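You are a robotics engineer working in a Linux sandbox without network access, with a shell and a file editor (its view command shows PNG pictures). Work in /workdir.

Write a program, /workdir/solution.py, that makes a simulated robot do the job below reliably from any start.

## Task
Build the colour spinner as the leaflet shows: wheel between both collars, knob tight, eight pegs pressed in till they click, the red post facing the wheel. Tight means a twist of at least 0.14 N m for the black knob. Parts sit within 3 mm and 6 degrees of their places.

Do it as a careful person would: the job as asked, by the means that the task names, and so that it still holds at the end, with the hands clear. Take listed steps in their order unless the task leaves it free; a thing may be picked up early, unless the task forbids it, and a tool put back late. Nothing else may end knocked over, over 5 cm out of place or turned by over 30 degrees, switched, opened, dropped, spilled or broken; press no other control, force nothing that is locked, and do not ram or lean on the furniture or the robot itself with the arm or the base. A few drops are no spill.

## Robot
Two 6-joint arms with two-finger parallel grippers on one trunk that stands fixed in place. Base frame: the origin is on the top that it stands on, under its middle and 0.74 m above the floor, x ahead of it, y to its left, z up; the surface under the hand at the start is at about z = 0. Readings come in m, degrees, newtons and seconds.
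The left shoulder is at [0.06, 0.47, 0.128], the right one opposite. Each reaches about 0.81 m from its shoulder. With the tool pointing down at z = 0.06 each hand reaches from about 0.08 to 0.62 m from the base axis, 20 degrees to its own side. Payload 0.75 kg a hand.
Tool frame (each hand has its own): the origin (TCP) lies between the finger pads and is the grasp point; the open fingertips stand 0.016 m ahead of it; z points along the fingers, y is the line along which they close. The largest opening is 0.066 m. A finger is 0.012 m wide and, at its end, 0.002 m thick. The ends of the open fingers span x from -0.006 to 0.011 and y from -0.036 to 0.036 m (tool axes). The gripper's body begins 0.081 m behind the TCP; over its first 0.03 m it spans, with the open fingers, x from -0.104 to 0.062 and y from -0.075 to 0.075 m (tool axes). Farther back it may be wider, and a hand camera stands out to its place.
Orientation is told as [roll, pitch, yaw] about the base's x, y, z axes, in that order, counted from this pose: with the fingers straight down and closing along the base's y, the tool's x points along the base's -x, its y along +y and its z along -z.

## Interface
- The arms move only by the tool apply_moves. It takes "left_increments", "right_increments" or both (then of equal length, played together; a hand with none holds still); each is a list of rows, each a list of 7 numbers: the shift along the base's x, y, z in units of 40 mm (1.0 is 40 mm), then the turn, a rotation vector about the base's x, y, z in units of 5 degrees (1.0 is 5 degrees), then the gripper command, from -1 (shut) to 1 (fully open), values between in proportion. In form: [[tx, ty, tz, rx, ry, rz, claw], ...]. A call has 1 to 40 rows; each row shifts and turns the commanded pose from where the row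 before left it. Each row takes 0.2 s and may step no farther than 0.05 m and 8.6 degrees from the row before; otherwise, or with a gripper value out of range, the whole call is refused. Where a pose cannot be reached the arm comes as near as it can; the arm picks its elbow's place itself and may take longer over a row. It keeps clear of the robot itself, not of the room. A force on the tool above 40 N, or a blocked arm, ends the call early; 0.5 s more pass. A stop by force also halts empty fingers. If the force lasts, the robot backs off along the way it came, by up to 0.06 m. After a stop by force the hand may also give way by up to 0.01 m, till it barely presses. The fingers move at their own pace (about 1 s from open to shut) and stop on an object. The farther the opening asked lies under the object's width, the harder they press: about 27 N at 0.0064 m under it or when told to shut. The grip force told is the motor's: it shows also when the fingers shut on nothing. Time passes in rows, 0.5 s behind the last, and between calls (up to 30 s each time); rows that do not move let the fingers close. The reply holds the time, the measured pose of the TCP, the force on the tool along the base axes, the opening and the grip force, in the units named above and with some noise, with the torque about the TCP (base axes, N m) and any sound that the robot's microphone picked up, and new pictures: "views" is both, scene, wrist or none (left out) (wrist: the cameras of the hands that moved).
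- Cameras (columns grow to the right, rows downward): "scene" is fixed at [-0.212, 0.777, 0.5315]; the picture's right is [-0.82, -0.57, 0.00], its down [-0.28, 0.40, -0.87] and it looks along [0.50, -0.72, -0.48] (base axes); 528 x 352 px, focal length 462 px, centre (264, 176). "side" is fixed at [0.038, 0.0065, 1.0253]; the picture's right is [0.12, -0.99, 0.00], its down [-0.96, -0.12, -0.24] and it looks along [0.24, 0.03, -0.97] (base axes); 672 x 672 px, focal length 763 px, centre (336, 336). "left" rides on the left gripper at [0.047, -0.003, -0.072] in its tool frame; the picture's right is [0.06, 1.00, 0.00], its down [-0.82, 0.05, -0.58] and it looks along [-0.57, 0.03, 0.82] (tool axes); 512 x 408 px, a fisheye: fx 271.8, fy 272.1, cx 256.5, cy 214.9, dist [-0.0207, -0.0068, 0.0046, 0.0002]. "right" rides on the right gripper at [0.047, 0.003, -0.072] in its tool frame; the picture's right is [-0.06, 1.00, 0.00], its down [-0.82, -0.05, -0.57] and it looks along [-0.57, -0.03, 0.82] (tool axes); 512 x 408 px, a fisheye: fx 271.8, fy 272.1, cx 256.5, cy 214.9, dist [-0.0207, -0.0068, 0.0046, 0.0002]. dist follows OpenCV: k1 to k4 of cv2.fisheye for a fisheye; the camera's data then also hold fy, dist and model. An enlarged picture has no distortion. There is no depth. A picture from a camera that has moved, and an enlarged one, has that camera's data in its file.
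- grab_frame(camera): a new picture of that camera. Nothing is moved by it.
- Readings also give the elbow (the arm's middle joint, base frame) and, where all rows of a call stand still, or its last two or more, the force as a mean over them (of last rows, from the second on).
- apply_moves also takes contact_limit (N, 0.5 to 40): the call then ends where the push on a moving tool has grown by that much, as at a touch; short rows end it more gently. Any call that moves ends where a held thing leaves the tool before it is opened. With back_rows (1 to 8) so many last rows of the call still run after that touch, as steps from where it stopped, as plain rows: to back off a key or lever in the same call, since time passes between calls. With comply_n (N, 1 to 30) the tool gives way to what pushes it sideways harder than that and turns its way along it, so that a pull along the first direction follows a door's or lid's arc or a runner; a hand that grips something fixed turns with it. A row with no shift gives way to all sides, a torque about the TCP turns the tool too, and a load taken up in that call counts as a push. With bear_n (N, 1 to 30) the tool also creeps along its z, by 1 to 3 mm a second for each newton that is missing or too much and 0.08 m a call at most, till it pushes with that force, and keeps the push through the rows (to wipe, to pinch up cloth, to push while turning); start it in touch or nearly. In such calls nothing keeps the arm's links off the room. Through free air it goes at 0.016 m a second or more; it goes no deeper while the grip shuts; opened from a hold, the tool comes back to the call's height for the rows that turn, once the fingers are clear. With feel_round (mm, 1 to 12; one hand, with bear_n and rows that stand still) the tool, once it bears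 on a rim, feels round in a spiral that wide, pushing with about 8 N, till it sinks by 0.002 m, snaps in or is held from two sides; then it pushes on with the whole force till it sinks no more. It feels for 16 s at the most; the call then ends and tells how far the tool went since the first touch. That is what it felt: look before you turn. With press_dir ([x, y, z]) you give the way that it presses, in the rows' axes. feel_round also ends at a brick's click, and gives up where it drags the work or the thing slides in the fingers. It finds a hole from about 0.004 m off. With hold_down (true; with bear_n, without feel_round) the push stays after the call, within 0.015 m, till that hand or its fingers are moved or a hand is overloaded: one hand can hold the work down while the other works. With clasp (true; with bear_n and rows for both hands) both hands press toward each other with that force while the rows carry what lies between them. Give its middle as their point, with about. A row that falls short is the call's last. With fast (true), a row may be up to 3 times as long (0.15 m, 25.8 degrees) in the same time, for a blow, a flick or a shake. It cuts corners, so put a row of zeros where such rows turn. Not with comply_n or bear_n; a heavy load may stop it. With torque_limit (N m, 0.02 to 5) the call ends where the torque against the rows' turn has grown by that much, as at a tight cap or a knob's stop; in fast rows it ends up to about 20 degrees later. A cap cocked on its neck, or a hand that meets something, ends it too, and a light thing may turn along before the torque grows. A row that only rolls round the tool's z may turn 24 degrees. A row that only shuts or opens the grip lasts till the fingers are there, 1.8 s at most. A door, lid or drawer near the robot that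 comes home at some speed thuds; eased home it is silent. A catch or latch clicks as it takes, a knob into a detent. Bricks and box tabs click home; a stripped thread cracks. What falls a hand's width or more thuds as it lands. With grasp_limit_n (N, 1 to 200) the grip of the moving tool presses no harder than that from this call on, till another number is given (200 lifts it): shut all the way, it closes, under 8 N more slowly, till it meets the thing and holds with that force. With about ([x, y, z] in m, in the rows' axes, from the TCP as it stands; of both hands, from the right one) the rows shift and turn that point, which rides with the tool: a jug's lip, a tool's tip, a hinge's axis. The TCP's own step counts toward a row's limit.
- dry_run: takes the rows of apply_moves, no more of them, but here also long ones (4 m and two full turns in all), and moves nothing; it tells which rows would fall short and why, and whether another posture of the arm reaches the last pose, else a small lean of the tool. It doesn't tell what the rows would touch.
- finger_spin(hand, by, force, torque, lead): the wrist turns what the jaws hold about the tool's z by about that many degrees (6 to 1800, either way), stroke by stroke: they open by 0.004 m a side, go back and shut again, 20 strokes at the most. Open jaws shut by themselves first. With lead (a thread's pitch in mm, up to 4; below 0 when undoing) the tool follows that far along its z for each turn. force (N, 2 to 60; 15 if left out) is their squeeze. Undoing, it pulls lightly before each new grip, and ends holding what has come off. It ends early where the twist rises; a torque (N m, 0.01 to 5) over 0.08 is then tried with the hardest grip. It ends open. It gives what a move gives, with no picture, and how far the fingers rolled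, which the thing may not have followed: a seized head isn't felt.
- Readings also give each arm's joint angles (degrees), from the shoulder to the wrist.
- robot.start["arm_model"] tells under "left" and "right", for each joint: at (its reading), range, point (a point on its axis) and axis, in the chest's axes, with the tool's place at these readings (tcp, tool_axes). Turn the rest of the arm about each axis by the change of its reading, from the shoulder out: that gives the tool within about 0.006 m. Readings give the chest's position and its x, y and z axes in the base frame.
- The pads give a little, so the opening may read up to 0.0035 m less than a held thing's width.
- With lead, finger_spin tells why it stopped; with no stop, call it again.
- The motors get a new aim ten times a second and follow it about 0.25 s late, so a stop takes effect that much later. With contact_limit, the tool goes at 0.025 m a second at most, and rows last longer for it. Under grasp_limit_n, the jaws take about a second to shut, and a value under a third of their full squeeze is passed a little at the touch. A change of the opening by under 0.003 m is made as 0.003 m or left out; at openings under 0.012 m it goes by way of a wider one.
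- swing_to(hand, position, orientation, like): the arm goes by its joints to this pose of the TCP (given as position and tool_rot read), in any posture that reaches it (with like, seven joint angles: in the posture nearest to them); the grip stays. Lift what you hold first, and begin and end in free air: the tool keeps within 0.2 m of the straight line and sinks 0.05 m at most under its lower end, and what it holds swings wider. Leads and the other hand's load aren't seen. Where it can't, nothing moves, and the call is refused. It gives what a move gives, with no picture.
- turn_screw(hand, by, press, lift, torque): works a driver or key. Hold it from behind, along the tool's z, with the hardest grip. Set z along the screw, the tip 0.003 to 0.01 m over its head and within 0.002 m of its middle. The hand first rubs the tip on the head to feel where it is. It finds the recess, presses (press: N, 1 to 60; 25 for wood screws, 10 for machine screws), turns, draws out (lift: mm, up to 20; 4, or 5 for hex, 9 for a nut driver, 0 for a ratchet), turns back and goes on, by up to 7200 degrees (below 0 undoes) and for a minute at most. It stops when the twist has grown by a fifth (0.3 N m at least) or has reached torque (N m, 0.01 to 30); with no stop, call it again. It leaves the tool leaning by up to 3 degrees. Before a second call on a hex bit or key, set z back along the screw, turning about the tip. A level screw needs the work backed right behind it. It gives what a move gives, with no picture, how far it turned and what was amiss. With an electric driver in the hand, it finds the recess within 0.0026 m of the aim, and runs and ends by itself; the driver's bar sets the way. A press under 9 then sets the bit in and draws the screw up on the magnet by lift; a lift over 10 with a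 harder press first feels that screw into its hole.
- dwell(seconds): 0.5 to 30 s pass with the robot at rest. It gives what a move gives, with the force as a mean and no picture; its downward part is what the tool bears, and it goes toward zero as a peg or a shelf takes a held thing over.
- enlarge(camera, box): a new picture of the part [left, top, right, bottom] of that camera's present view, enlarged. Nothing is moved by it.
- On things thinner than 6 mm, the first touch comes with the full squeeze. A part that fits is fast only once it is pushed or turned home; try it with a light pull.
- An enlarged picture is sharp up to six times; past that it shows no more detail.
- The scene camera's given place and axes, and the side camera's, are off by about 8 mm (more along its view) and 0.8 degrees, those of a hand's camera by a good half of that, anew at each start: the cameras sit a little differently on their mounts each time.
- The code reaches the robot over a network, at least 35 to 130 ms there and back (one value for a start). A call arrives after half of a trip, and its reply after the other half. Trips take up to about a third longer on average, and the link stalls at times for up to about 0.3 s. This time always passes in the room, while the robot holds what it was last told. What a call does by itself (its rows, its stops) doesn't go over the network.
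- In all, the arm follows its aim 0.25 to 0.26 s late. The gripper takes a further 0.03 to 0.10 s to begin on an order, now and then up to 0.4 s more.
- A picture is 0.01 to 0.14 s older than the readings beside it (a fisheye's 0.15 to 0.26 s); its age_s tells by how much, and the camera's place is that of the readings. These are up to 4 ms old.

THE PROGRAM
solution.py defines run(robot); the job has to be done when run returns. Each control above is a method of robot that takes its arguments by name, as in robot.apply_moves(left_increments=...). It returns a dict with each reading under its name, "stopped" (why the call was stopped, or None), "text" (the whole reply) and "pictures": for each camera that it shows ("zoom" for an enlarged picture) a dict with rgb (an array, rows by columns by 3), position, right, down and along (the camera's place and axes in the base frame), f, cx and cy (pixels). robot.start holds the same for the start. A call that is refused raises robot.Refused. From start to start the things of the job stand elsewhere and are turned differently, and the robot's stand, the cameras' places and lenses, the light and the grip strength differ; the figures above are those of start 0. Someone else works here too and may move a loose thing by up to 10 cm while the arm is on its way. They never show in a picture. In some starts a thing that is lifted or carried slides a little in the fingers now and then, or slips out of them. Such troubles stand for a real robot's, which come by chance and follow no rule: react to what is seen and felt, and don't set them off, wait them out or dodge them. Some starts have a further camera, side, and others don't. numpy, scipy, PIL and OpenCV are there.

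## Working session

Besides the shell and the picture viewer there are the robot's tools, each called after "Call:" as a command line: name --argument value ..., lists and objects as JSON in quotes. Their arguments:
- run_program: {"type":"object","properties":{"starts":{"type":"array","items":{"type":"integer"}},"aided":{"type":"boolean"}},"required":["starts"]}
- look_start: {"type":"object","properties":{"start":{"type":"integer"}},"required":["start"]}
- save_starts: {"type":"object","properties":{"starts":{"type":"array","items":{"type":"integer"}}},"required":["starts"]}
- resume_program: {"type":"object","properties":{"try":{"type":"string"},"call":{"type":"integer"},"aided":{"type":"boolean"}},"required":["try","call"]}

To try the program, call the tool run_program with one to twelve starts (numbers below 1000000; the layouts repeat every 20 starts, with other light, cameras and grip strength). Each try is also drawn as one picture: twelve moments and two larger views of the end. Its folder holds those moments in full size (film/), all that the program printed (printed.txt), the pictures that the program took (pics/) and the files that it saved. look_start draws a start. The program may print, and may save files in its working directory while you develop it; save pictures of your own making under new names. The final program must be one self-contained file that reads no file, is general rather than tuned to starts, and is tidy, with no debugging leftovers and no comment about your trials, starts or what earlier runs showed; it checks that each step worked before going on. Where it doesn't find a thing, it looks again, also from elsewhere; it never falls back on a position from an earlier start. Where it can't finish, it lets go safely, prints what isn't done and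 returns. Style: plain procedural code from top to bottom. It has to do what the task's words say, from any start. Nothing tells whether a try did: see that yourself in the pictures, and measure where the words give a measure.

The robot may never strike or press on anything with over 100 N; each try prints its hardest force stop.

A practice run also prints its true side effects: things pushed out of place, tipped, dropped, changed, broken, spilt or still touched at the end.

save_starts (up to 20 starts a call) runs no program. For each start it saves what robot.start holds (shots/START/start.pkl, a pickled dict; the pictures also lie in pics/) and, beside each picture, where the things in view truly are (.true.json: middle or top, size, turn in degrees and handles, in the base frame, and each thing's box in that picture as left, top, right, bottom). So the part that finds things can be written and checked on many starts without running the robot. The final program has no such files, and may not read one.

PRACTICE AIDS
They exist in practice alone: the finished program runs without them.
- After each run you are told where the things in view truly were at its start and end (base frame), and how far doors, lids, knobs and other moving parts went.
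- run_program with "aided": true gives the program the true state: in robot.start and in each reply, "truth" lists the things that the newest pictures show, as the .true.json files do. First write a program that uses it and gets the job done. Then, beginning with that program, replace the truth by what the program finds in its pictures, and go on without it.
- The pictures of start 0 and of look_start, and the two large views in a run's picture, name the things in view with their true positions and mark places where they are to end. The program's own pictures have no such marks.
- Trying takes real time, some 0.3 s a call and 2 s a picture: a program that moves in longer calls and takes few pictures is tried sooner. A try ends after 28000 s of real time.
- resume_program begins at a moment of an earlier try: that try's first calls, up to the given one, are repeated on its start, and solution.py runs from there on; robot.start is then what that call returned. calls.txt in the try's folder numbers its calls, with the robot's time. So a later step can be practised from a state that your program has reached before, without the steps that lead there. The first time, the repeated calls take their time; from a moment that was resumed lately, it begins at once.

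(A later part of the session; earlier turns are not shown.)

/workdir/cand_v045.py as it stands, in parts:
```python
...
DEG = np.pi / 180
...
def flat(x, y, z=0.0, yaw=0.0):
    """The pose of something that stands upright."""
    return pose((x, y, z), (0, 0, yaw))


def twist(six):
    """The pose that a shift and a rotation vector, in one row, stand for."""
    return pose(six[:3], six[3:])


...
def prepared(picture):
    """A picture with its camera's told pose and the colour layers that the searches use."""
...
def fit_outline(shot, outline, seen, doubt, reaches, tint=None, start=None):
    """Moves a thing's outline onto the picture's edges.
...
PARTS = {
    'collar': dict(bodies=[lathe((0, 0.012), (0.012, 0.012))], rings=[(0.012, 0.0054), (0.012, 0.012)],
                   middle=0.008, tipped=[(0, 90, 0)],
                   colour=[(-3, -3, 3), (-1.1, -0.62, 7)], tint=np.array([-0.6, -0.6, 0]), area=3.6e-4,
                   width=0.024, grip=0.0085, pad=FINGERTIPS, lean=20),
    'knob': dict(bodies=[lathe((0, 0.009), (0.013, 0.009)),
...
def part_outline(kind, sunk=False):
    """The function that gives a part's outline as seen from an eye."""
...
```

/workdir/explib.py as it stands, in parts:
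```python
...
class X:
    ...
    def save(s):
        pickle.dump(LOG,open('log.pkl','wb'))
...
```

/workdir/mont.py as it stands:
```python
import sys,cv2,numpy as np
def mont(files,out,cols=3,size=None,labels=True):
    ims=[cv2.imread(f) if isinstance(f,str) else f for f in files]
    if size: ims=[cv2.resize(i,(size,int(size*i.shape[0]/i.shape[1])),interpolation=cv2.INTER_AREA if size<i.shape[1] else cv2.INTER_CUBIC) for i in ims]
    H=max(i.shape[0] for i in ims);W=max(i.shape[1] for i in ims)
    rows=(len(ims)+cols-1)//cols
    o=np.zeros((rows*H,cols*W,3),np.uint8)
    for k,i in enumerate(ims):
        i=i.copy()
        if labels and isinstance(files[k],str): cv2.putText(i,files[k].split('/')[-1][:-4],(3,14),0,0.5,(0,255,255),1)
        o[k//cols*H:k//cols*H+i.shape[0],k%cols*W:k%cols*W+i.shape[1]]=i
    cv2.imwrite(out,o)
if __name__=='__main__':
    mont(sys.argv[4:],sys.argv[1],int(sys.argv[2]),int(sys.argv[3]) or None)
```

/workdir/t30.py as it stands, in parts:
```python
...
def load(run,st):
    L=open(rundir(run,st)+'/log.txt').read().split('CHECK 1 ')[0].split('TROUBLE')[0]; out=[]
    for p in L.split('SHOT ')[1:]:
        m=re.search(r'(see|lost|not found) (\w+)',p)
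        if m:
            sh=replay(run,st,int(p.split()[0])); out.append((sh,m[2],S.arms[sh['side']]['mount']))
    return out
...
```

Call:
run_program --starts '[512,513,514,515,516,517,518,519,532,535,537,539]'

```text
start 512: the program ran to its end; ended at 938 s after 348 calls; force stops 0; side effects: none; picture: runs/047_start512/film.png
truly, at the start (base frame, m): spindle base middle [0.302, 0.142, 0.046], turned -88.0 degrees; brass collar middle [0.336, -0.109, 0.02], turned -92.0 degrees; colour wheel middle [0.331, 0.412, 0.022], turned -69.0 degrees; brass collar middle [0.333, -0.163, 0.02], turned -92.0 degrees; red marker post middle [0.355, -0.052, 0.045], turned 178.0 degrees; black knob middle [0.335, -0.239, 0.028], turned 105.0 degrees; white peg middle [0.277, -0.069, 0.02], turned -92.0 degrees; white peg middle [0.275, -0.114, 0.02], turned -92.0 degrees; white peg middle [0.273, -0.159, 0.02], turned -92.0 degrees; white peg middle [0.272, -0.204, 0.02], turned -92.0 degrees; white peg middle [0.229, -0.067, 0.02], turned -92.0 degrees; white peg middle [0.227, -0.112, 0.02], turned -92.0 degrees; white peg middle [0.225, -0.157, 0.02], turned -92.0 degrees; white peg middle [0.224, -0.202, 0.02], turned -92.0 degrees; peg board middle [0.284, -0.137, 0.007], turned -92.0 degrees; colour spinner leaflet middle [0.594, 0.166, 0.133], turned -88.0 degrees
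truly, at the end (base frame, m): spindle base middle [0.303, 0.144, 0.046], turned -89.0 degrees; brass collar middle [0.302, 0.159, 0.074], turned 148.0 degrees; colour wheel middle [0.302, 0.159, 0.052], turned -156.0 degrees; brass collar middle [0.303, 0.159, 0.03], turned -143.0 degrees; red marker post middle [0.305, 0.068, 0.049], turned -89.0 degrees; black knob middle [0.302, 0.159, 0.095], turned 117.0 degrees; white peg middle [0.277, 0.094, 0.052], turned -117.0 degrees; white peg middle [0.366, 0.133, 0.052], turned -25.0 degrees; white peg middle [0.327, 0.223, 0.052], turned 66.0 degrees; white peg middle [0.238, 0.184, 0.052], turned 141.0 degrees; white peg middle [0.33, 0.095, 0.052], turned -85.0 degrees; white peg middle [0.365, 0.186, 0.052], turned 4.0 degrees; white peg middle [0.275, 0.222, 0.052], turned 95.0 degrees; white peg middle [0.239, 0.131, 0.052], turned -160.0 degrees; wheel tray middle [0.331, 0.412, 0.007], turned -69.0 degrees; peg board middle [0.283, -0.138, 0.007], turned -93.0 degrees
The colour spinner is built.

start 513: the program ran to its end; ended at 939 s after 356 calls; force stops 0; side effects: none; picture: runs/047_start513/film.png
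truly, at the start (base frame, m): spindle base middle [0.287, 0.117, 0.046], turned -92.0 degrees; brass collar middle [0.345, -0.112, 0.02], turned 44.0 degrees; colour wheel middle [0.316, 0.397, 0.022], turned -95.0 degrees; brass collar middle [0.34, -0.157, 0.02], turned -90.0 degrees; red marker post middle [0.358, -0.046, 0.045], turned -180.0 degrees; black knob middle [0.345, -0.2, 0.028], turned 7.0 degrees; white peg middle [0.28, -0.065, 0.02], turned -90.0 degrees; white peg middle [0.28, -0.11, 0.02], turned -90.0 degrees; white peg middle [0.28, -0.155, 0.02], turned -90.0 degrees; white peg middle [0.28, -0.2, 0.02], turned -90.0 degrees; white peg middle [0.232, -0.065, 0.02], turned -90.0 degrees; white peg middle [0.232, -0.11, 0.02], turned -90.0 degrees; white peg middle [0.232, -0.155, 0.02], turned -90.0 degrees; white peg middle [0.232, -0.2, 0.02], turned -90.0 degrees; peg board middle [0.29, -0.133, 0.007], turned -90.0 degrees; colour spinner leaflet middle [0.569, 0.056, 0.133], turned -93.0 degrees
truly, at the end (base frame, m): spindle base middle [0.287, 0.117, 0.046], turned -92.0 degrees; brass collar middle [0.288, 0.133, 0.074], turned 55.0 degrees; colour wheel middle [0.288, 0.133, 0.052], turned -159.0 degrees; brass collar middle [0.288, 0.132, 0.03], turned -111.0 degrees; red marker post middle [0.285, 0.042, 0.049], turned -92.0 degrees; black knob middle [0.288, 0.132, 0.095], turned 50.0 degrees; white peg middle [0.26, 0.07, 0.052], turned -86.0 degrees; white peg middle [0.351, 0.104, 0.052], turned 4.0 degrees; white peg middle [0.316, 0.196, 0.052], turned 96.0 degrees; white peg middle [0.225, 0.161, 0.052], turned -144.0 degrees; white peg middle [0.313, 0.068, 0.052], turned -40.0 degrees; white peg middle [0.352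, 0.157, 0.052], turned 50.0 degrees; white peg middle [0.263, 0.197, 0.052], turned 155.0 degrees; white peg middle [0.223, 0.108, 0.052], turned -84.0 degrees; wheel tray middle [0.316, 0.397, 0.007], turned -95.0 degrees; peg board middle [0.29, -0.134, 0.007], turned -90.0 degrees
Trouble: the collar is not where it was.
The colour spinner is built.

start 514: the program ran to its end; ended at 941 s after 370 calls; force stops 0; side effects: none; picture: runs/047_start514/film.png
truly, at the start (base frame, m): spindle base middle [0.26, 0.029, 0.046], turned -166.0 degrees; brass collar middle [0.346, -0.19, 0.02], turned -123.0 degrees; colour wheel middle [0.286, 0.311, 0.022], turned -75.0 degrees; brass collar middle [0.34, -0.257, 0.02], turned -90.0 degrees; red marker post middle [0.358, -0.146, 0.045], turned -180.0 degrees; black knob middle [0.34, -0.315, 0.028], turned -90.0 degrees; white peg middle [0.28, -0.165, 0.02], turned -90.0 degrees; white peg middle [0.28, -0.21, 0.02], turned -90.0 degrees; white peg middle [0.28, -0.255, 0.02], turned -90.0 degrees; white peg middle [0.28, -0.3, 0.02], turned -90.0 degrees; white peg middle [0.232, -0.165, 0.02], turned -90.0 degrees; white peg middle [0.232, -0.21, 0.02], turned -90.0 degrees; white peg middle [0.232, -0.255, 0.02], turned -90.0 degrees; white peg middle [0.232, -0.3, 0.02], turned -90.0 degrees; red t-shirt middle [0.344, 0.576, 0.05], its own corners (two of the hem, then the upper outer ends) [[0.301, 0.478, 0.006], [0.319, 0.51, 0.005], [0.384, 0.48, 0.034], [0.369, 0.48, 0.008]], the middle of its top edge [0.366, 0.635, 0.083], 12% lying open; washing basket middle [0.35, 0.58, 0.043], turned -180.0 degrees
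truly, at the end (base frame, m): spindle base middle [0.26, 0.029, 0.046], turned -166.0 degrees; brass collar middle [0.275, 0.033, 0.074], turned -159.0 degrees; colour wheel middle [0.275, 0.033, 0.052], turned -158.0 degrees; brass collar middle [0.275, 0.033, 0.03], turned -23.0 degrees; red marker post middle [0.188, 0.011, 0.049], turned -165.0 degrees; black knob middle [0.275, 0.033, 0.095], turned -48.0 degrees; white peg middle [0.248, -0.03, 0.052], turned -71.0 degrees; white peg middle [0.339, 0.006, 0.052], turned 21.0 degrees; white peg middle [0.303, 0.097, 0.052], turned 111.0 degrees; white peg middle [0.25, 0.098, 0.052], turned 171.0 degrees; white peg middle [0.301, -0.031, 0.052], turned -40.0 degrees; white peg middle [0.339, 0.059, 0.052], turned 50.0 degrees; white peg middle [0.212, 0.061, 0.052], turned -144.0 degrees; white peg middle [0.211, 0.008, 0.052], turned -9.0 degrees; peg board middle [0.292, -0.234, 0.007], turned -90.0 degrees; wheel tray middle [0.286, 0.311, 0.007], turned -75.0 degrees
The colour spinner is built.

start 515: the program ran to its end; ended at 974 s after 373 calls; force stops 0; side effects: none; picture: runs/047_start515/film.png
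truly, at the start (base frame, m): spindle base middle [0.294, 0.128, 0.046], turned -96.0 degrees; brass collar middle [0.324, -0.101, 0.02], turned 137.0 degrees; colour wheel middle [0.309, 0.418, 0.022], turned -104.0 degrees; brass collar middle [0.342, -0.156, 0.02], turned -87.0 degrees; red marker post middle [0.354, -0.044, 0.045], turned -177.0 degrees; black knob middle [0.344, -0.214, 0.028], turned -87.0 degrees; white peg middle [0.277, -0.067, 0.02], turned -87.0 degrees; white peg middle [0.28, -0.112, 0.02], turned -87.0 degrees; white peg middle [0.282, -0.157, 0.02], turned -87.0 degrees; white peg middle [0.284, -0.202, 0.02], turned -87.0 degrees; white peg middle [0.23, -0.069, 0.02], turned -87.0 degrees; white peg middle [0.232, -0.114, 0.02], turned -87.0 degrees; white peg middle [0.234, -0.159, 0.02], turned -87.0 degrees; white peg middle [0.236, -0.204, 0.02], turned -87.0 degrees; peg board middle [0.291, -0.134, 0.007], turned -87.0 degrees; colour spinner leaflet middle [0.585, 0.173, 0.133], turned -96.0 degrees
truly, at the end (base frame, m): spindle base middle [0.296, 0.133, 0.046], turned -97.0 degrees; brass collar middle [0.298, 0.148, 0.074], turned -12.0 degrees; colour wheel middle [0.298, 0.148, 0.052], turned 153.0 degrees; brass collar middle [0.298, 0.148, 0.03], turned -152.0 degrees; red marker post middle [0.287, 0.058, 0.049], turned -97.0 degrees; black knob middle [0.298, 0.148, 0.095], turned 33.0 degrees; white peg middle [0.267, 0.086, 0.052], turned -85.0 degrees; white peg middle [0.36, 0.117, 0.052], turned 4.0 degrees; white peg middle [0.329, 0.21, 0.052], turned 94.0 degrees; white peg middle [0.236, 0.179, 0.052], turned -146.0 degrees; white peg middle [0.32, 0.083, 0.052], turned -41.0 degrees; white peg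 middle [0.363, 0.17, 0.052], turned 47.0 degrees; white peg middle [0.276, 0.214, 0.052], turned 155.0 degrees; white peg middle [0.233, 0.126, 0.052], turned -115.0 degrees; wheel tray middle [0.309, 0.418, 0.007], turned -104.0 degrees; peg board middle [0.292, -0.136, 0.007], turned -87.0 degrees
The colour spinner is built.

start 516: the program ran to its end; ended at 916 s after 348 calls; force stops 0; side effects: none; picture: runs/047_start516/film.png
truly, at the start (base frame, m): spindle base middle [0.252, 0.114, 0.046], turned -86.0 degrees; brass collar middle [0.321, -0.092, 0.02], turned 58.0 degrees; colour wheel middle [0.307, 0.386, 0.022], turned -70.0 degrees; brass collar middle [0.34, -0.157, 0.02], turned -90.0 degrees; red marker post middle [0.358, -0.046, 0.045], turned 180.0 degrees; black knob middle [0.325, -0.213, 0.028], turned -53.0 degrees; white peg middle [0.28, -0.065, 0.02], turned -90.0 degrees; white peg middle [0.28, -0.11, 0.02], turned -90.0 degrees; white peg middle [0.28, -0.156, 0.02], turned -90.0 degrees; white peg middle [0.28, -0.2, 0.02], turned -90.0 degrees; white peg middle [0.232, -0.066, 0.02], turned -90.0 degrees; white peg middle [0.232, -0.111, 0.02], turned -90.0 degrees; white peg middle [0.232, -0.156, 0.02], turned -90.0 degrees; white peg middle [0.232, -0.201, 0.02], turned -90.0 degrees; peg board middle [0.29, -0.133, 0.007], turned -90.0 degrees; colour spinner leaflet middle [0.59, 0.227, 0.133], turned -88.0 degrees
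truly, at the end (base frame, m): spindle base middle [0.252, 0.114, 0.046], turned -86.0 degrees; brass collar middle [0.251, 0.129, 0.074], turned 80.0 degrees; colour wheel middle [0.251, 0.129, 0.052], turned -156.0 degrees; brass collar middle [0.251, 0.129, 0.03], turned -29.0 degrees; red marker post middle [0.257, 0.039, 0.049], turned -86.0 degrees; black knob middle [0.251, 0.129, 0.095], turned 34.0 degrees; white peg middle [0.227, 0.065, 0.052], turned -67.0 degrees; white peg middle [0.316, 0.105, 0.052], turned 24.0 degrees; white peg middle [0.276, 0.194, 0.052], turned 99.0 degrees; white peg middle [0.187, 0.154, 0.052], turned -141.0 degrees; white peg middle [0.279, 0.067, 0.052], turned -52.0 degrees; white peg middle [0.314, 0.158, 0.052], turned 70.0 degrees; white peg middle [0.223, 0.192, 0.052], turned 157.0 degrees; white peg middle [0.188, 0.101, 0.052], turned -127.0 degrees; wheel tray middle [0.307, 0.386, 0.007], turned -70.0 degrees; peg board middle [0.29, -0.135, 0.007], turned -90.0 degrees
Trouble: the knob is not where it was.
The colour spinner is built.

start 517: the program ran to its end; ended at 1082 s after 423 calls; force stops 0; side effects: none; picture: runs/047_start517/film.png
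truly, at the start (base frame, m): spindle base middle [0.289, 0.134, 0.046], turned 72.0 degrees; brass collar middle [0.328, -0.103, 0.02], turned -89.0 degrees; colour wheel middle [0.319, 0.412, 0.022], turned -102.0 degrees; brass collar middle [0.329, -0.157, 0.02], turned -89.0 degrees; red marker post middle [0.345, -0.046, 0.045], turned -179.0 degrees; black knob middle [0.329, -0.215, 0.028], turned -89.0 degrees; white peg middle [0.268, -0.066, 0.02], turned -89.0 degrees; white peg middle [0.268, -0.111, 0.02], turned -89.0 degrees; white peg middle [0.269, -0.156, 0.02], turned -89.0 degrees; white peg middle [0.269, -0.201, 0.02], turned -89.0 degrees; white peg middle [0.22, -0.067, 0.02], turned -89.0 degrees; white peg middle [0.22, -0.112, 0.02], turned -89.0 degrees; white peg middle [0.221, -0.157, 0.02], turned -89.0 degrees; white peg middle [0.221, -0.202, 0.02], turned -89.0 degrees; colour spinner leaflet middle [0.583, 0.11, 0.133], turned -88.0 degrees; peg board middle [0.279, -0.134, 0.007], turned -89.0 degrees
truly, at the end (base frame, m): spindle base middle [0.289, 0.137, 0.046], turned 72.0 degrees; brass collar middle [0.284, 0.123, 0.074], turned -156.0 degrees; colour wheel middle [0.284, 0.123, 0.052], turned 161.0 degrees; brass collar middle [0.284, 0.122, 0.03], turned 21.0 degrees; red marker post middle [0.312, 0.209, 0.049], turned 72.0 degrees; black knob middle [0.284, 0.122, 0.095], turned 6.0 degrees; white peg middle [0.262, 0.057, 0.052], turned -79.0 degrees; white peg middle [0.35, 0.1, 0.052], turned 12.0 degrees; white peg middle [0.306, 0.188, 0.052], turned 102.0 degrees; white peg middle [0.219, 0.145, 0.052], turned -153.0 degrees; white peg middle [0.315, 0.061, 0.052], turned -68.0 degrees; white peg middle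 [0.346, 0.153, 0.052], turned 54.0 degrees; white peg middle [0.254, 0.185, 0.052], turned 146.0 degrees; white peg middle [0.222, 0.092, 0.052], turned -123.0 degrees; wheel tray middle [0.319, 0.412, 0.007], turned -102.0 degrees; peg board middle [0.278, -0.134, 0.007], turned -89.0 degrees
Trouble: the peg does not snap in.
The colour spinner is built.

start 518: the program ran to its end; ended at 1099 s after 422 calls; force stops 0; side effects: none; picture: runs/047_start518/film.png
truly, at the start (base frame, m): spindle base middle [0.326, 0.15, 0.046], turned -92.0 degrees; brass collar middle [0.34, -0.103, 0.02], turned -90.0 degrees; colour wheel middle [0.334, 0.41, 0.022], turned -76.0 degrees; brass collar middle [0.322, -0.154, 0.02], turned -93.0 degrees; red marker post middle [0.358, -0.046, 0.045], turned -180.0 degrees; black knob middle [0.324, -0.233, 0.028], turned -33.0 degrees; white peg middle [0.28, -0.065, 0.02], turned -90.0 degrees; white peg middle [0.28, -0.11, 0.02], turned -90.0 degrees; white peg middle [0.28, -0.155, 0.02], turned -90.0 degrees; white peg middle [0.28, -0.2, 0.02], turned -90.0 degrees; white peg middle [0.232, -0.065, 0.02], turned -90.0 degrees; white peg middle [0.232, -0.11, 0.02], turned -90.0 degrees; white peg middle [0.232, -0.155, 0.02], turned -90.0 degrees; white peg middle [0.232, -0.2, 0.02], turned -90.0 degrees; peg board middle [0.29, -0.133, 0.007], turned -90.0 degrees; colour spinner leaflet middle [0.598, 0.006, 0.133], turned -90.0 degrees
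truly, at the end (base frame, m): spindle base middle [0.326, 0.152, 0.046], turned -92.0 degrees; brass collar middle [0.327, 0.167, 0.074], turned 140.0 degrees; colour wheel middle [0.327, 0.167, 0.052], turned -144.0 degrees; brass collar middle [0.327, 0.167, 0.03], turned -117.0 degrees; red marker post middle [0.324, 0.076, 0.049], turned -91.0 degrees; black knob middle [0.327, 0.167, 0.095], turned 63.0 degrees; white peg middle [0.316, 0.099, 0.052], turned -26.0 degrees; white peg middle [0.395, 0.156, 0.052], turned 65.0 degrees; white peg middle [0.337, 0.235, 0.052], turned 67.0 degrees; white peg middle [0.259, 0.178, 0.052], turned -101.0 degrees; white peg middle [0.368, 0.112, 0.052], turned -68.0 degrees; white peg middle [0.383, 0.208, 0.052], turned 19.0 degrees; white peg middle [0.286, 0.223, 0.052], turned 109.0 degrees; white peg middle [0.271, 0.126, 0.052], turned -159.0 degrees; wheel tray middle [0.334, 0.41, 0.007], turned -76.0 degrees; peg board middle [0.289, -0.136, 0.007], turned -90.0 degrees
Trouble: the knob is not where it was.
The colour spinner is built.

start 519: the program ran to its end; ended at 894 s after 331 calls; force stops 0; side effects: none; picture: runs/047_start519/film.png
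truly, at the start (base frame, m): spindle base middle [0.311, 0.131, 0.046], turned 8.0 degrees; brass collar middle [0.34, -0.103, 0.02], turned -90.0 degrees; colour wheel middle [0.289, 0.399, 0.022], turned -85.0 degrees; brass collar middle [0.34, -0.157, 0.02], turned -90.0 degrees; red marker post middle [0.358, -0.046, 0.045], turned -180.0 degrees; black knob middle [0.34, -0.215, 0.028], turned -90.0 degrees; white peg middle [0.28, -0.065, 0.02], turned -90.0 degrees; white peg middle [0.28, -0.11, 0.02], turned -90.0 degrees; white peg middle [0.28, -0.155, 0.02], turned -90.0 degrees; white peg middle [0.28, -0.2, 0.02], turned -90.0 degrees; white peg middle [0.232, -0.065, 0.02], turned -90.0 degrees; white peg middle [0.232, -0.11, 0.02], turned -90.0 degrees; white peg middle [0.232, -0.155, 0.02], turned -90.0 degrees; white peg middle [0.232, -0.2, 0.02], turned -90.0 degrees; peg board middle [0.29, -0.133, 0.007], turned -90.0 degrees; colour spinner leaflet middle [0.592, 0.167, 0.133], turned -86.0 degrees
truly, at the end (base frame, m): spindle base middle [0.311, 0.131, 0.046], turned 8.0 degrees; brass collar middle [0.296, 0.13, 0.074], turned -146.0 degrees; colour wheel middle [0.296, 0.13, 0.052], turned -160.0 degrees; brass collar middle [0.296, 0.129, 0.03], turned -61.0 degrees; red marker post middle [0.386, 0.142, 0.049], turned 8.0 degrees; black knob middle [0.296, 0.129, 0.095], turned -35.0 degrees; white peg middle [0.267, 0.067, 0.052], turned -87.0 degrees; white peg middle [0.359, 0.1, 0.052], turned 6.0 degrees; white peg middle [0.325, 0.192, 0.052], turned 109.0 degrees; white peg middle [0.233, 0.159, 0.052], turned -161.0 degrees; white peg middle [0.32, 0.065, 0.052], turned -59.0 degrees; white peg middle [0.361, 0.153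, 0.052], turned 49.0 degrees; white peg middle [0.272, 0.194, 0.052], turned 137.0 degrees; white peg middle [0.231, 0.106, 0.052], turned -83.0 degrees; wheel tray middle [0.289, 0.399, 0.007], turned -85.0 degrees; peg board middle [0.29, -0.136, 0.007], turned -90.0 degrees
The colour spinner is built.

start 532: the program ran to its end; ended at 1119 s after 435 calls; force stops 0; side effects: none; picture: runs/047_start532/film.png
truly, at the start (base frame, m): spindle base middle [0.302, 0.142, 0.046], turned -88.0 degrees; brass collar middle [0.336, -0.109, 0.02], turned -92.0 degrees; colour wheel middle [0.331, 0.412, 0.022], turned -69.0 degrees; brass collar middle [0.333, -0.163, 0.02], turned -92.0 degrees; red marker post middle [0.355, -0.052, 0.045], turned 178.0 degrees; black knob middle [0.335, -0.239, 0.028], turned 105.0 degrees; white peg middle [0.277, -0.069, 0.02], turned -92.0 degrees; white peg middle [0.275, -0.114, 0.02], turned -92.0 degrees; white peg middle [0.273, -0.159, 0.02], turned -92.0 degrees; white peg middle [0.272, -0.204, 0.02], turned -92.0 degrees; white peg middle [0.229, -0.067, 0.02], turned -92.0 degrees; white peg middle [0.227, -0.112, 0.02], turned -92.0 degrees; white peg middle [0.225, -0.157, 0.02], turned -92.0 degrees; white peg middle [0.224, -0.202, 0.02], turned -92.0 degrees; peg board middle [0.284, -0.137, 0.007], turned -92.0 degrees; colour spinner leaflet middle [0.594, 0.166, 0.133], turned -88.0 degrees
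truly, at the end (base frame, m): spindle base middle [0.303, 0.146, 0.046], turned -88.0 degrees; brass collar middle [0.302, 0.161, 0.074], turned 148.0 degrees; colour wheel middle [0.302, 0.161, 0.052], turned -160.0 degrees; brass collar middle [0.302, 0.161, 0.03], turned -150.0 degrees; red marker post middle [0.304, 0.07, 0.049], turned -88.0 degrees; black knob middle [0.302, 0.161, 0.095], turned 118.0 degrees; white peg middle [0.273, 0.098, 0.052], turned -120.0 degrees; white peg middle [0.365, 0.132, 0.052], turned -30.0 degrees; white peg middle [0.331, 0.223, 0.052], turned 47.0 degrees; white peg middle [0.24, 0.19, 0.052], turned 137.0 degrees; white peg middle [0.326, 0.096, 0.052], turned -89.0 degrees; white peg middle [0.367, 0.185, 0.052], turned 1.0 degrees; white peg middle [0.278, 0.226, 0.052], turned 90.0 degrees; white peg middle [0.238, 0.137, 0.052], turned -163.0 degrees; wheel tray middle [0.331, 0.412, 0.007], turned -69.0 degrees; peg board middle [0.283, -0.137, 0.007], turned -92.0 degrees
Trouble: the knob is not where it was.
The colour spinner is built.

start 535: the program ran to its end; ended at 999 s after 376 calls; force stops 0; side effects: none; picture: runs/047_start535/film.png
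truly, at the start (base frame, m): spindle base middle [0.294, 0.128, 0.046], turned -96.0 degrees; brass collar middle [0.324, -0.101, 0.02], turned 137.0 degrees; colour wheel middle [0.309, 0.418, 0.022], turned -104.0 degrees; brass collar middle [0.342, -0.156, 0.02], turned -87.0 degrees; red marker post middle [0.354, -0.044, 0.045], turned -177.0 degrees; black knob middle [0.344, -0.214, 0.028], turned -87.0 degrees; white peg middle [0.277, -0.067, 0.02], turned -87.0 degrees; white peg middle [0.28, -0.112, 0.02], turned -87.0 degrees; white peg middle [0.282, -0.157, 0.02], turned -87.0 degrees; white peg middle [0.284, -0.202, 0.02], turned -87.0 degrees; white peg middle [0.23, -0.069, 0.02], turned -87.0 degrees; white peg middle [0.232, -0.114, 0.02], turned -87.0 degrees; white peg middle [0.234, -0.159, 0.02], turned -87.0 degrees; white peg middle [0.236, -0.204, 0.02], turned -87.0 degrees; peg board middle [0.291, -0.134, 0.007], turned -87.0 degrees; colour spinner leaflet middle [0.585, 0.173, 0.133], turned -96.0 degrees
truly, at the end (base frame, m): spindle base middle [0.294, 0.128, 0.046], turned -96.0 degrees; brass collar middle [0.295, 0.143, 0.074], turned -23.0 degrees; colour wheel middle [0.296, 0.143, 0.052], turned 150.0 degrees; brass collar middle [0.296, 0.143, 0.03], turned -155.0 degrees; red marker post middle [0.285, 0.053, 0.049], turned -97.0 degrees; black knob middle [0.295, 0.143, 0.095], turned -4.0 degrees; white peg middle [0.261, 0.084, 0.052], turned -75.0 degrees; white peg middle [0.355, 0.108, 0.052], turned 1.0 degrees; white peg middle [0.33, 0.203, 0.052], turned 92.0 degrees; white peg middle [0.236, 0.178, 0.052], turned -134.0 degrees; white peg middle [0.313, 0.077, 0.052], turned -59.0 degrees; white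 peg middle [0.362, 0.161, 0.052], turned 61.0 degrees; white peg middle [0.278, 0.21, 0.052], turned 150.0 degrees; white peg middle [0.229, 0.126, 0.052], turned -118.0 degrees; wheel tray middle [0.309, 0.417, 0.007], turned -104.0 degrees; peg board middle [0.291, -0.135, 0.007], turned -88.0 degrees
Trouble: the knob is not where it was.
The colour spinner is built.

start 537: the program ran to its end; ended at 964 s after 358 calls; force stops 0; side effects: none; picture: runs/047_start537/film.png
truly, at the start (base frame, m): spindle base middle [0.289, 0.134, 0.046], turned 72.0 degrees; brass collar middle [0.328, -0.103, 0.02], turned -89.0 degrees; colour wheel middle [0.319, 0.412, 0.022], turned -102.0 degrees; brass collar middle [0.329, -0.157, 0.02], turned -89.0 degrees; red marker post middle [0.345, -0.046, 0.045], turned -179.0 degrees; black knob middle [0.329, -0.215, 0.028], turned -89.0 degrees; white peg middle [0.268, -0.066, 0.02], turned -89.0 degrees; white peg middle [0.268, -0.111, 0.02], turned -89.0 degrees; white peg middle [0.269, -0.156, 0.02], turned -89.0 degrees; white peg middle [0.269, -0.201, 0.02], turned -89.0 degrees; white peg middle [0.22, -0.067, 0.02], turned -89.0 degrees; white peg middle [0.22, -0.112, 0.02], turned -89.0 degrees; white peg middle [0.221, -0.157, 0.02], turned -89.0 degrees; white peg middle [0.221, -0.202, 0.02], turned -89.0 degrees; colour spinner leaflet middle [0.583, 0.11, 0.133], turned -88.0 degrees; peg board middle [0.279, -0.134, 0.007], turned -89.0 degrees
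truly, at the end (base frame, m): spindle base middle [0.288, 0.135, 0.046], turned 72.0 degrees; brass collar middle [0.284, 0.121, 0.074], turned -161.0 degrees; colour wheel middle [0.284, 0.121, 0.052], turned 154.0 degrees; brass collar middle [0.284, 0.121, 0.03], turned -43.0 degrees; red marker post middle [0.311, 0.205, 0.048], turned 72.0 degrees; black knob middle [0.283, 0.121, 0.095], turned -23.0 degrees; white peg middle [0.253, 0.059, 0.052], turned -71.0 degrees; white peg middle [0.346, 0.091, 0.052], turned 5.0 degrees; white peg middle [0.314, 0.183, 0.052], turned 95.0 degrees; white peg middle [0.222, 0.152, 0.052], turned -161.0 degrees; white peg middle [0.306, 0.055, 0.052], turned -65.0 degrees; white peg middle [0.349, 0.143, 0.052], turned 48.0 degrees; white peg middle [0.262, 0.186, 0.052], turned 139.0 degrees; white peg middle [0.218, 0.099, 0.052], turned -131.0 degrees; wheel tray middle [0.319, 0.412, 0.007], turned -102.0 degrees; peg board middle [0.279, -0.134, 0.007], turned -89.0 degrees
The colour spinner is built.

start 539: the program ran to its end; ended at 936 s after 338 calls; force stops 0; side effects: none; picture: runs/047_start539/film.png
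truly, at the start (base frame, m): spindle base middle [0.311, 0.131, 0.046], turned 8.0 degrees; brass collar middle [0.34, -0.103, 0.02], turned -90.0 degrees; colour wheel middle [0.289, 0.399, 0.022], turned -85.0 degrees; brass collar middle [0.34, -0.157, 0.02], turned -90.0 degrees; red marker post middle [0.358, -0.046, 0.045], turned -180.0 degrees; black knob middle [0.34, -0.215, 0.028], turned -90.0 degrees; white peg middle [0.28, -0.065, 0.02], turned -90.0 degrees; white peg middle [0.28, -0.11, 0.02], turned -90.0 degrees; white peg middle [0.28, -0.155, 0.02], turned -90.0 degrees; white peg middle [0.28, -0.2, 0.02], turned -90.0 degrees; white peg middle [0.232, -0.065, 0.02], turned -90.0 degrees; white peg middle [0.232, -0.11, 0.02], turned -90.0 degrees; white peg middle [0.232, -0.155, 0.02], turned -90.0 degrees; white peg middle [0.232, -0.2, 0.02], turned -90.0 degrees; colour spinner leaflet middle [0.592, 0.167, 0.133], turned -86.0 degrees; peg board middle [0.29, -0.133, 0.007], turned -90.0 degrees
truly, at the end (base frame, m): spindle base middle [0.313, 0.14, 0.046], turned 7.0 degrees; brass collar middle [0.299, 0.138, 0.074], turned -149.0 degrees; colour wheel middle [0.299, 0.138, 0.052], turned -160.0 degrees; brass collar middle [0.299, 0.138, 0.03], turned -59.0 degrees; red marker post middle [0.389, 0.15, 0.049], turned 7.0 degrees; black knob middle [0.299, 0.138, 0.095], turned -70.0 degrees; white peg middle [0.269, 0.076, 0.052], turned -85.0 degrees; white peg middle [0.361, 0.109, 0.052], turned 4.0 degrees; white peg middle [0.328, 0.201, 0.052], turned 94.0 degrees; white peg middle [0.236, 0.168, 0.052], turned -161.0 degrees; white peg middle [0.322, 0.073, 0.052], turned -43.0 degrees; white peg middle [0.364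, 0.162, 0.052], turned 49.0 degrees; white peg middle [0.275, 0.203, 0.052], turned 139.0 degrees; white peg middle [0.234, 0.115, 0.052], turned -85.0 degrees; wheel tray middle [0.289, 0.399, 0.007], turned -85.0 degrees; peg board middle [0.291, -0.137, 0.007], turned -90.0 degrees
The colour spinner is built.
```

```bash
cd /workdir && ls runs/047_start537/pics | tail -8; ls runs/047_start537/film; tail -22 runs/047_start537/calls.txt; cat runs/047_start537/printed.txt | head
```

```text
396_left.json
396_left.png
397_left.json
397_left.png
398_left.json
398_left.png
408_left.json
408_left.png
00_0s.png
01_40s.png
02_66s.png
03_106s.png
04_155s.png
05_227s.png
06_292s.png
07_416s.png
08_582s.png
09_763s.png
10_847s.png
11_964s.png
337 905.3 s apply_moves
338 908.8 s apply_moves
339 911.1 s apply_moves
340 916.8 s apply_moves
341 920.2 s apply_moves
342 924.5 s apply_moves
343 926.5 s apply_moves
344 929.4 s apply_moves
345 936.0 s apply_moves
346 939.7 s apply_moves
347 941.1 s apply_moves
348 944.0 s apply_moves
349 946.2 s apply_moves
350 947.6 s apply_moves
351 948.6 s apply_moves
352 950.4 s apply_moves
353 952.5 s apply_moves
354 953.3 s swing_to
355 958.6 s apply_moves
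356 959.9 s apply_moves
357 961.1 s apply_moves
358 963.5 s apply_moves
The colour spinner is built.
```

View /workdir/runs/047_start537/film.png

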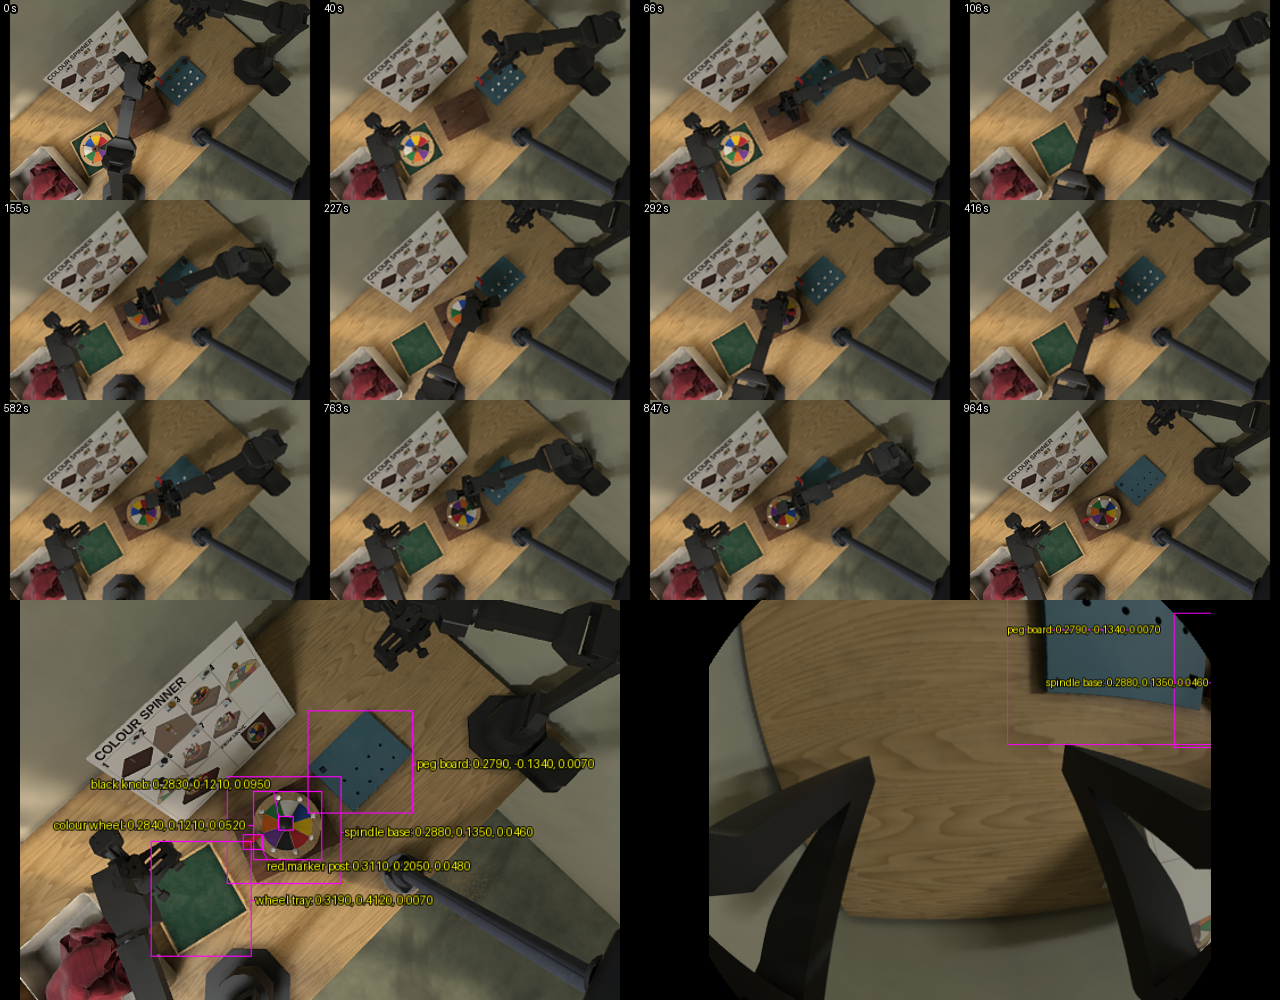

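```bash
cd /workdir && cat show.py | head -30; cat dev.py | head -50; python3 - <<'E'
from PIL import Image
a=Image.open('runs/047_start537/pics/408_left.png').convert('RGB'); b=Image.open('runs/047_start537/pics/398_left.png').convert('RGB')
m=Image.new('RGB',(1024,408)); m.paste(b,(0,0)); m.paste(a,(512,0)); m=m.resize((1536,612),Image.LANCZOS); m.save('v/p537.png')
E
```

```text
# show.py run start n1,n2,... [cols size last box]
from dev import *
run,st=sys.argv[1:3]; ns=[int(v) for v in sys.argv[3].split(',')]; a=sys.argv[4:]+['']*4
cols=int(a[0] or 3); size=int(a[1] or 660); last=int(a[2] or 1); box=[int(v) for v in a[3].split(',')] if a[3] else [0,0,512,408]
s=max(2,int(np.ceil(size/(box[2]-box[0])))); I=[]
for n in ns:
    sh=getshot(run,st,n)
    if last<0: sh['marks']=[]
    im=drawn(sh,s,max(last,0))[box[1]*s:box[3]*s,box[0]*s:box[2]*s].copy(); cv2.putText(im,str(n),(5,30),0,1,(0,255,255),2); I.append(im)
mont(I,'v/a.png',cols,size)
import sys,types,pickle,numpy as np,cv2,glob
from mont import mont
np.set_printoptions(precision=2,suppress=True,linewidth=220)
def source(): return ''.join(open(f).read() for f in sorted(glob.glob('/workdir/src/*.py')))
S=types.ModuleType('S'); S.DEBUG=None
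open('/tmp/S.py','w').write(source())
exec(compile(source(),'/tmp/S.py','exec'),S.__dict__)
globals().update({k:v for k,v in S.__dict__.items() if not k.startswith('__')})
def dbg(shot,frame,points,visible,hits): shot.setdefault('marks',[]).append((S.project(shot,S.carry(frame,points)),visible,hits))
S.DEBUG=dbg; S.LOG=print; S.KEEP=lambda *a:0
def drawn(shot,s=2,last=None,gamma=.7):
    im=cv2.resize(np.clip(255*(shot['plain'][:,:,::-1]/200.)**gamma,0,255).astype(np.uint8),None,fx=s,fy=s,interpolation=cv2.INTER_CUBIC)
    for uv,vis,hit in shot.get('marks',[])[-last if last else 0:]:
        for u,v,h in zip(uv,vis,hit): cv2.circle(im,tuple(int(c) for c in np.clip(((u+.5)*s-.5)*16,-1e5,1e5)),16,(0,255,0) if h else (0,0,255) if v else (255,128,0),-1,cv2.LINE_AA,4)
    return im
def dataset(st,run='006'):
    out,pics,tr=pickle.load(open(f'/workdir/runs/{run}_start{st}/data.pkl','rb')); V=[]
    for h,d,png,r,cmd in pics:
        d=dict(d); d['rgb']=cv2.imdecode(png,1)[:,:,::-1].copy(); d['h']=h; d['r']=r; d['cmd']=cmd; V.append(S.prepared(d))
    return V,tr
def rundir(run,st): return glob.glob(f'/workdir/runs/{int(run):03d}_start{st}')[0]
def getshot(run,st,n):
    d=pickle.load(open(f'{rundir(run,st)}/shot{n:03d}.pkl','rb')); d['rgb']=cv2.imdecode(d['png'],1)[:,:,::-1].copy(); return S.prepared(d)
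def replay(run,st,n):
    sh=getshot(run,st,n); side,P,a,t=sh['state']; S.job['doubt']=P; S.arms.clear(); S.arms.update(a); S.things.clear(); S.things.update(t); sh['marks']=[]; S.job.update(sh.get('job',{}))
    arm=a[side]
    if arm['mount'] is None: S.calibrate_fingers(side,sh)
    sh.update(side=side,reading=arm['reading'])
    for patch in S.finger_patches(arm['opening']): S.cover(sh,S.carry(inv(arm['mount']),patch))
    S.job.setdefault('bare',set()); S.job.setdefault('upset',False); S.job.setdefault('left_at',None); S.job.setdefault('done',1)
    for k in ('collar','knob','peg','post'): S.job.setdefault('loose',{}).setdefault(k,[])
    return sh
STS=[0,1,2,3,5,6,9,10,13,16]
def replies(run,st):
    f=open(rundir(run,st)+'/replies.pkl','rb'); R=[]
    while True:
        try: R.append(pickle.load(f))
        except EOFError: return R
```

View /workdir/v/p537.png

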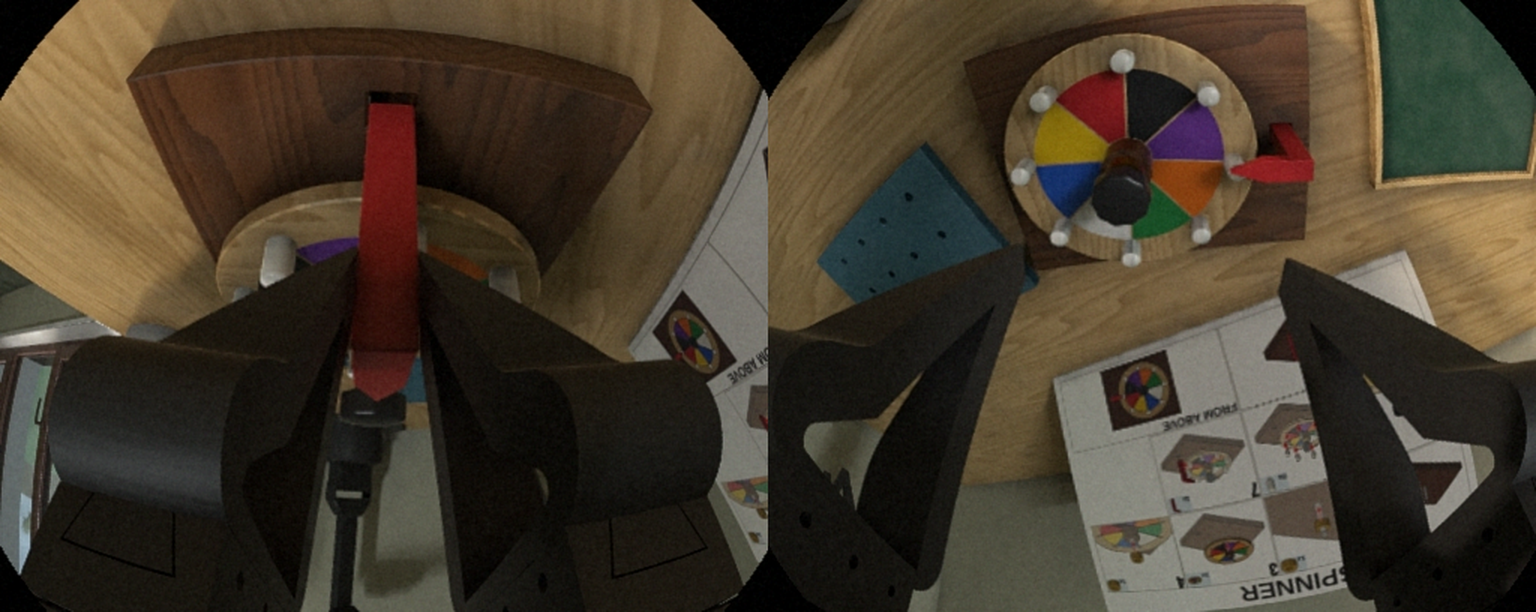

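```bash
cd /workdir && cat runs/047_start537/pics/408_left.json | head -c 900; echo; cat > t99.py <<'E'
import sys,glob,json,numpy as np,cv2,importlib.util,re
sp=importlib.util.spec_from_file_location('S','/workdir/cand_v045.py'); S=importlib.util.module_from_spec(sp); sp.loader.exec_module(S)
np.set_printoptions(precision=1,suppress=True)
inv=np.linalg.inv; DEG=S.DEG
ENDS={500:(.295,.139,-93),501:(.249,.134,11),502:(.321,.133,-157),503:(.292,.137,-104),504:(.251,.137,21),505:(.277,.11,175),506:(.238,.121,156),507:(.271,.132,-87),508:(.31,.12,-171),509:(.312,.128,173),510:(.264,.025,-93),511:(.29,.139,159),
512:(.303,.144,-89),513:(.287,.117,-92),514:(.26,.029,-166),515:(.296,.133,-97),516:(.252,.114,-86),517:(.289,.137,72),518:(.326,.152,-92),519:(.311,.131,8),532:(.303,.146,-88),535:(.294,.128,-96),537:(.288,.135,72),539:(.313,.14,7)}
for st,(x,y,yaw) in ENDS.items():
    d=glob.glob(f'runs/04[67]_start{st}')[0]
    f=sorted(glob.glob(d+'/pics/*.json'))[-1]; p=json.load(open(f)); p['rgb']=cv2.imread(f[:-4]+'png')[:,:,::-1].copy()
    sh=S.prepared(p); base=S.flat(x,y,0,yaw*DEG); seen=inv(sh['told'])@base
    best=None
    for dx in (-.015,0,.015):
        for dy in (-.015,0,.015):
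            D=np.diag([.02]*3+[4*DEG]*3)**2
            s=S.fit_outline(sh,S.base_outline,seen,D,(20,14,9,5),S.WALNUT,(dx,dy,0,0,0,0))[0]
            r=S.fit_outline(sh,S.base_outline,seen,D,(4,3,2,2),None,s)
            if best is None or r[3]>best[3]: best=r
    B=seen@S.twist(best[0]); P=B@S.POST_SEAT
    D=np.diag([.0005,.0005,.001,4*DEG,4*DEG,3*DEG])**2; o=S.part_outline('post',True)
    s=S.fit_outline(sh,o,P,D,(9,5),S.PARTS['post']['tint'])[0]; r=S.fit_outline(sh,o,P,D,(3,2,2),None,s)
    print(st,f[-14:],'base %.2f'%best[2],'post shift',r[0][:3]*1000,'turn',r[0][3:]/DEG,'sd',np.sqrt(np.diag(r[1]))[3:]/DEG,'%.2f'%r[2])
E
python3 t99.py 2>&1 | cut -c1-170 | tail -30
```

```text
{"position": [0.2016, 0.1766, 0.2959], "right": [0.4402, 0.8978, 0.0062], "down": [0.6197, -0.3088, 0.7215], "along": [0.6497, -0.3138, -0.6924], "f": 271.8, "cx": 256.5, "cy": 214.9, "fy": 272.1, "dist": [-0.0207, -0.0068, 0.0046, 0.0002], "model": "fisheye", "age_s": 0.226}
500 383_right.json base 0.70 post shift [-0.2 -0.1  0.2] turn [2.8 0.5 1. ] sd [0.4 0.8 0.6] 0.81
501 /446_left.json base 0.86 post shift [-0.2 -0.1  0.2] turn [ 0.2 -0.1  0. ] sd [0.5 0.6 0.7] 0.91
502 /492_left.json base 0.85 post shift [-0.  -0.  -0.1] turn [-0.2 -0.4 -0.7] sd [0.4 0.5 0.6] 0.90
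503 408_right.json base 0.76 post shift [-0.   0.3  0.3] turn [-0.1 -0.3  0.1] sd [0.4 1.1 0.6] 0.88
504 /396_left.json base 0.87 post shift [-0.2 -0.1  0. ] turn [ 0.2 -0.3  0.5] sd [0.5 0.6 0.8] 0.95
505 /437_left.json base 0.74 post shift [ 0.1  0.1 -0. ] turn [-0.1 -0.1  0.1] sd [0.4 0.4 0.5] 0.97
506 /443_left.json base 0.79 post shift [-0.1 -0.1 -0.2] turn [ 2.6 -1.6  0. ] sd [0.5 0.6 0.8] 0.69
507 397_right.json base 0.84 post shift [-0.2  0.1 -0.3] turn [-0.3 -1.  -0.4] sd [0.4 1.  0.5] 0.70
508 /407_left.json base 0.82 post shift [-0.1 -0.   0. ] turn [ 0.  -0.1 -0.2] sd [0.4 0.5 0.5] 0.95
509 /411_left.json base 0.93 post shift [ 0.  -0.1 -0.2] turn [ 0.3 -0.5  0.3] sd [0.5 0.5 0.8] 0.97
510 436_right.json base 0.71 post shift [-0.3  0.  -0.3] turn [ 0.7 -1.2  0.2] sd [0.4 0.4 0.6] 0.91
511 /442_left.json base 0.72 post shift [-0.2 -0.2 -0.1] turn [ 3.5 -0.7  0.3] sd [0.5 0.5 0.7] 0.93
512 397_right.json base 0.81 post shift [-0.  -0.1  0. ] turn [-0.1 -1.9 -0. ] sd [0.3 1.  0.5] 0.94
513 405_right.json base 0.82 post shift [-0.1 -0.   0. ] turn [-0.6 -0.8  0.1] sd [0.4 1.1 0.5] 0.65
514 418_right.json base 0.65 post shift [ 0.3 -0.1 -0.4] turn [ 0.1 -0.3  0.6] sd [0.4 0.4 0.6] 0.86
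515 423_right.json base 0.79 post shift [0.1 0.3 0.3] turn [-0.3 -0.9 -0.2] sd [0.3 0.9 0.5] 0.94
516 397_right.json base 0.79 post shift [-0.2  0.1 -0.1] turn [-0.1 -0.6  0.3] sd [0.4 1.2 0.6] 0.72
517 /475_left.json base 0.85 post shift [-0.1 -0.2 -0.1] turn [ 1.2 -0.7 -0. ] sd [0.5 0.6 0.7] 0.89
518 473_right.json base 0.57 post shift [ 0.1  0.  -0.2] turn [ 1.8 -6.3 -0.6] sd [0.6 0.9 0.8] 0.77
519 /381_left.json base 0.79 post shift [-0.  -0.3  0. ] turn [ 0.1 -0.3 -0.6] sd [0.4 0.7 0.7] 0.84
532 488_right.json base 0.59 post shift [-0.1 -0.  -0.2] turn [-1.3 -2.2 -0.1] sd [0.6 0.6 0.8] 0.96
535 426_right.json base 0.78 post shift [-0.   0.2  0.2] turn [-0.1 -0.1  0.1] sd [0.3 0.8 0.5] 0.91
537 /408_left.json base 0.86 post shift [ 0.  0. -0.] turn [ 0.3  3.7 -0. ] sd [0.5 0.4 0.9] 0.96
539 /387_left.json base 0.85 post shift [-0.1 -0.1  0.1] turn [ 0.4 -0.2  0.1] sd [0.5 0.6 0.7] 0.96
```

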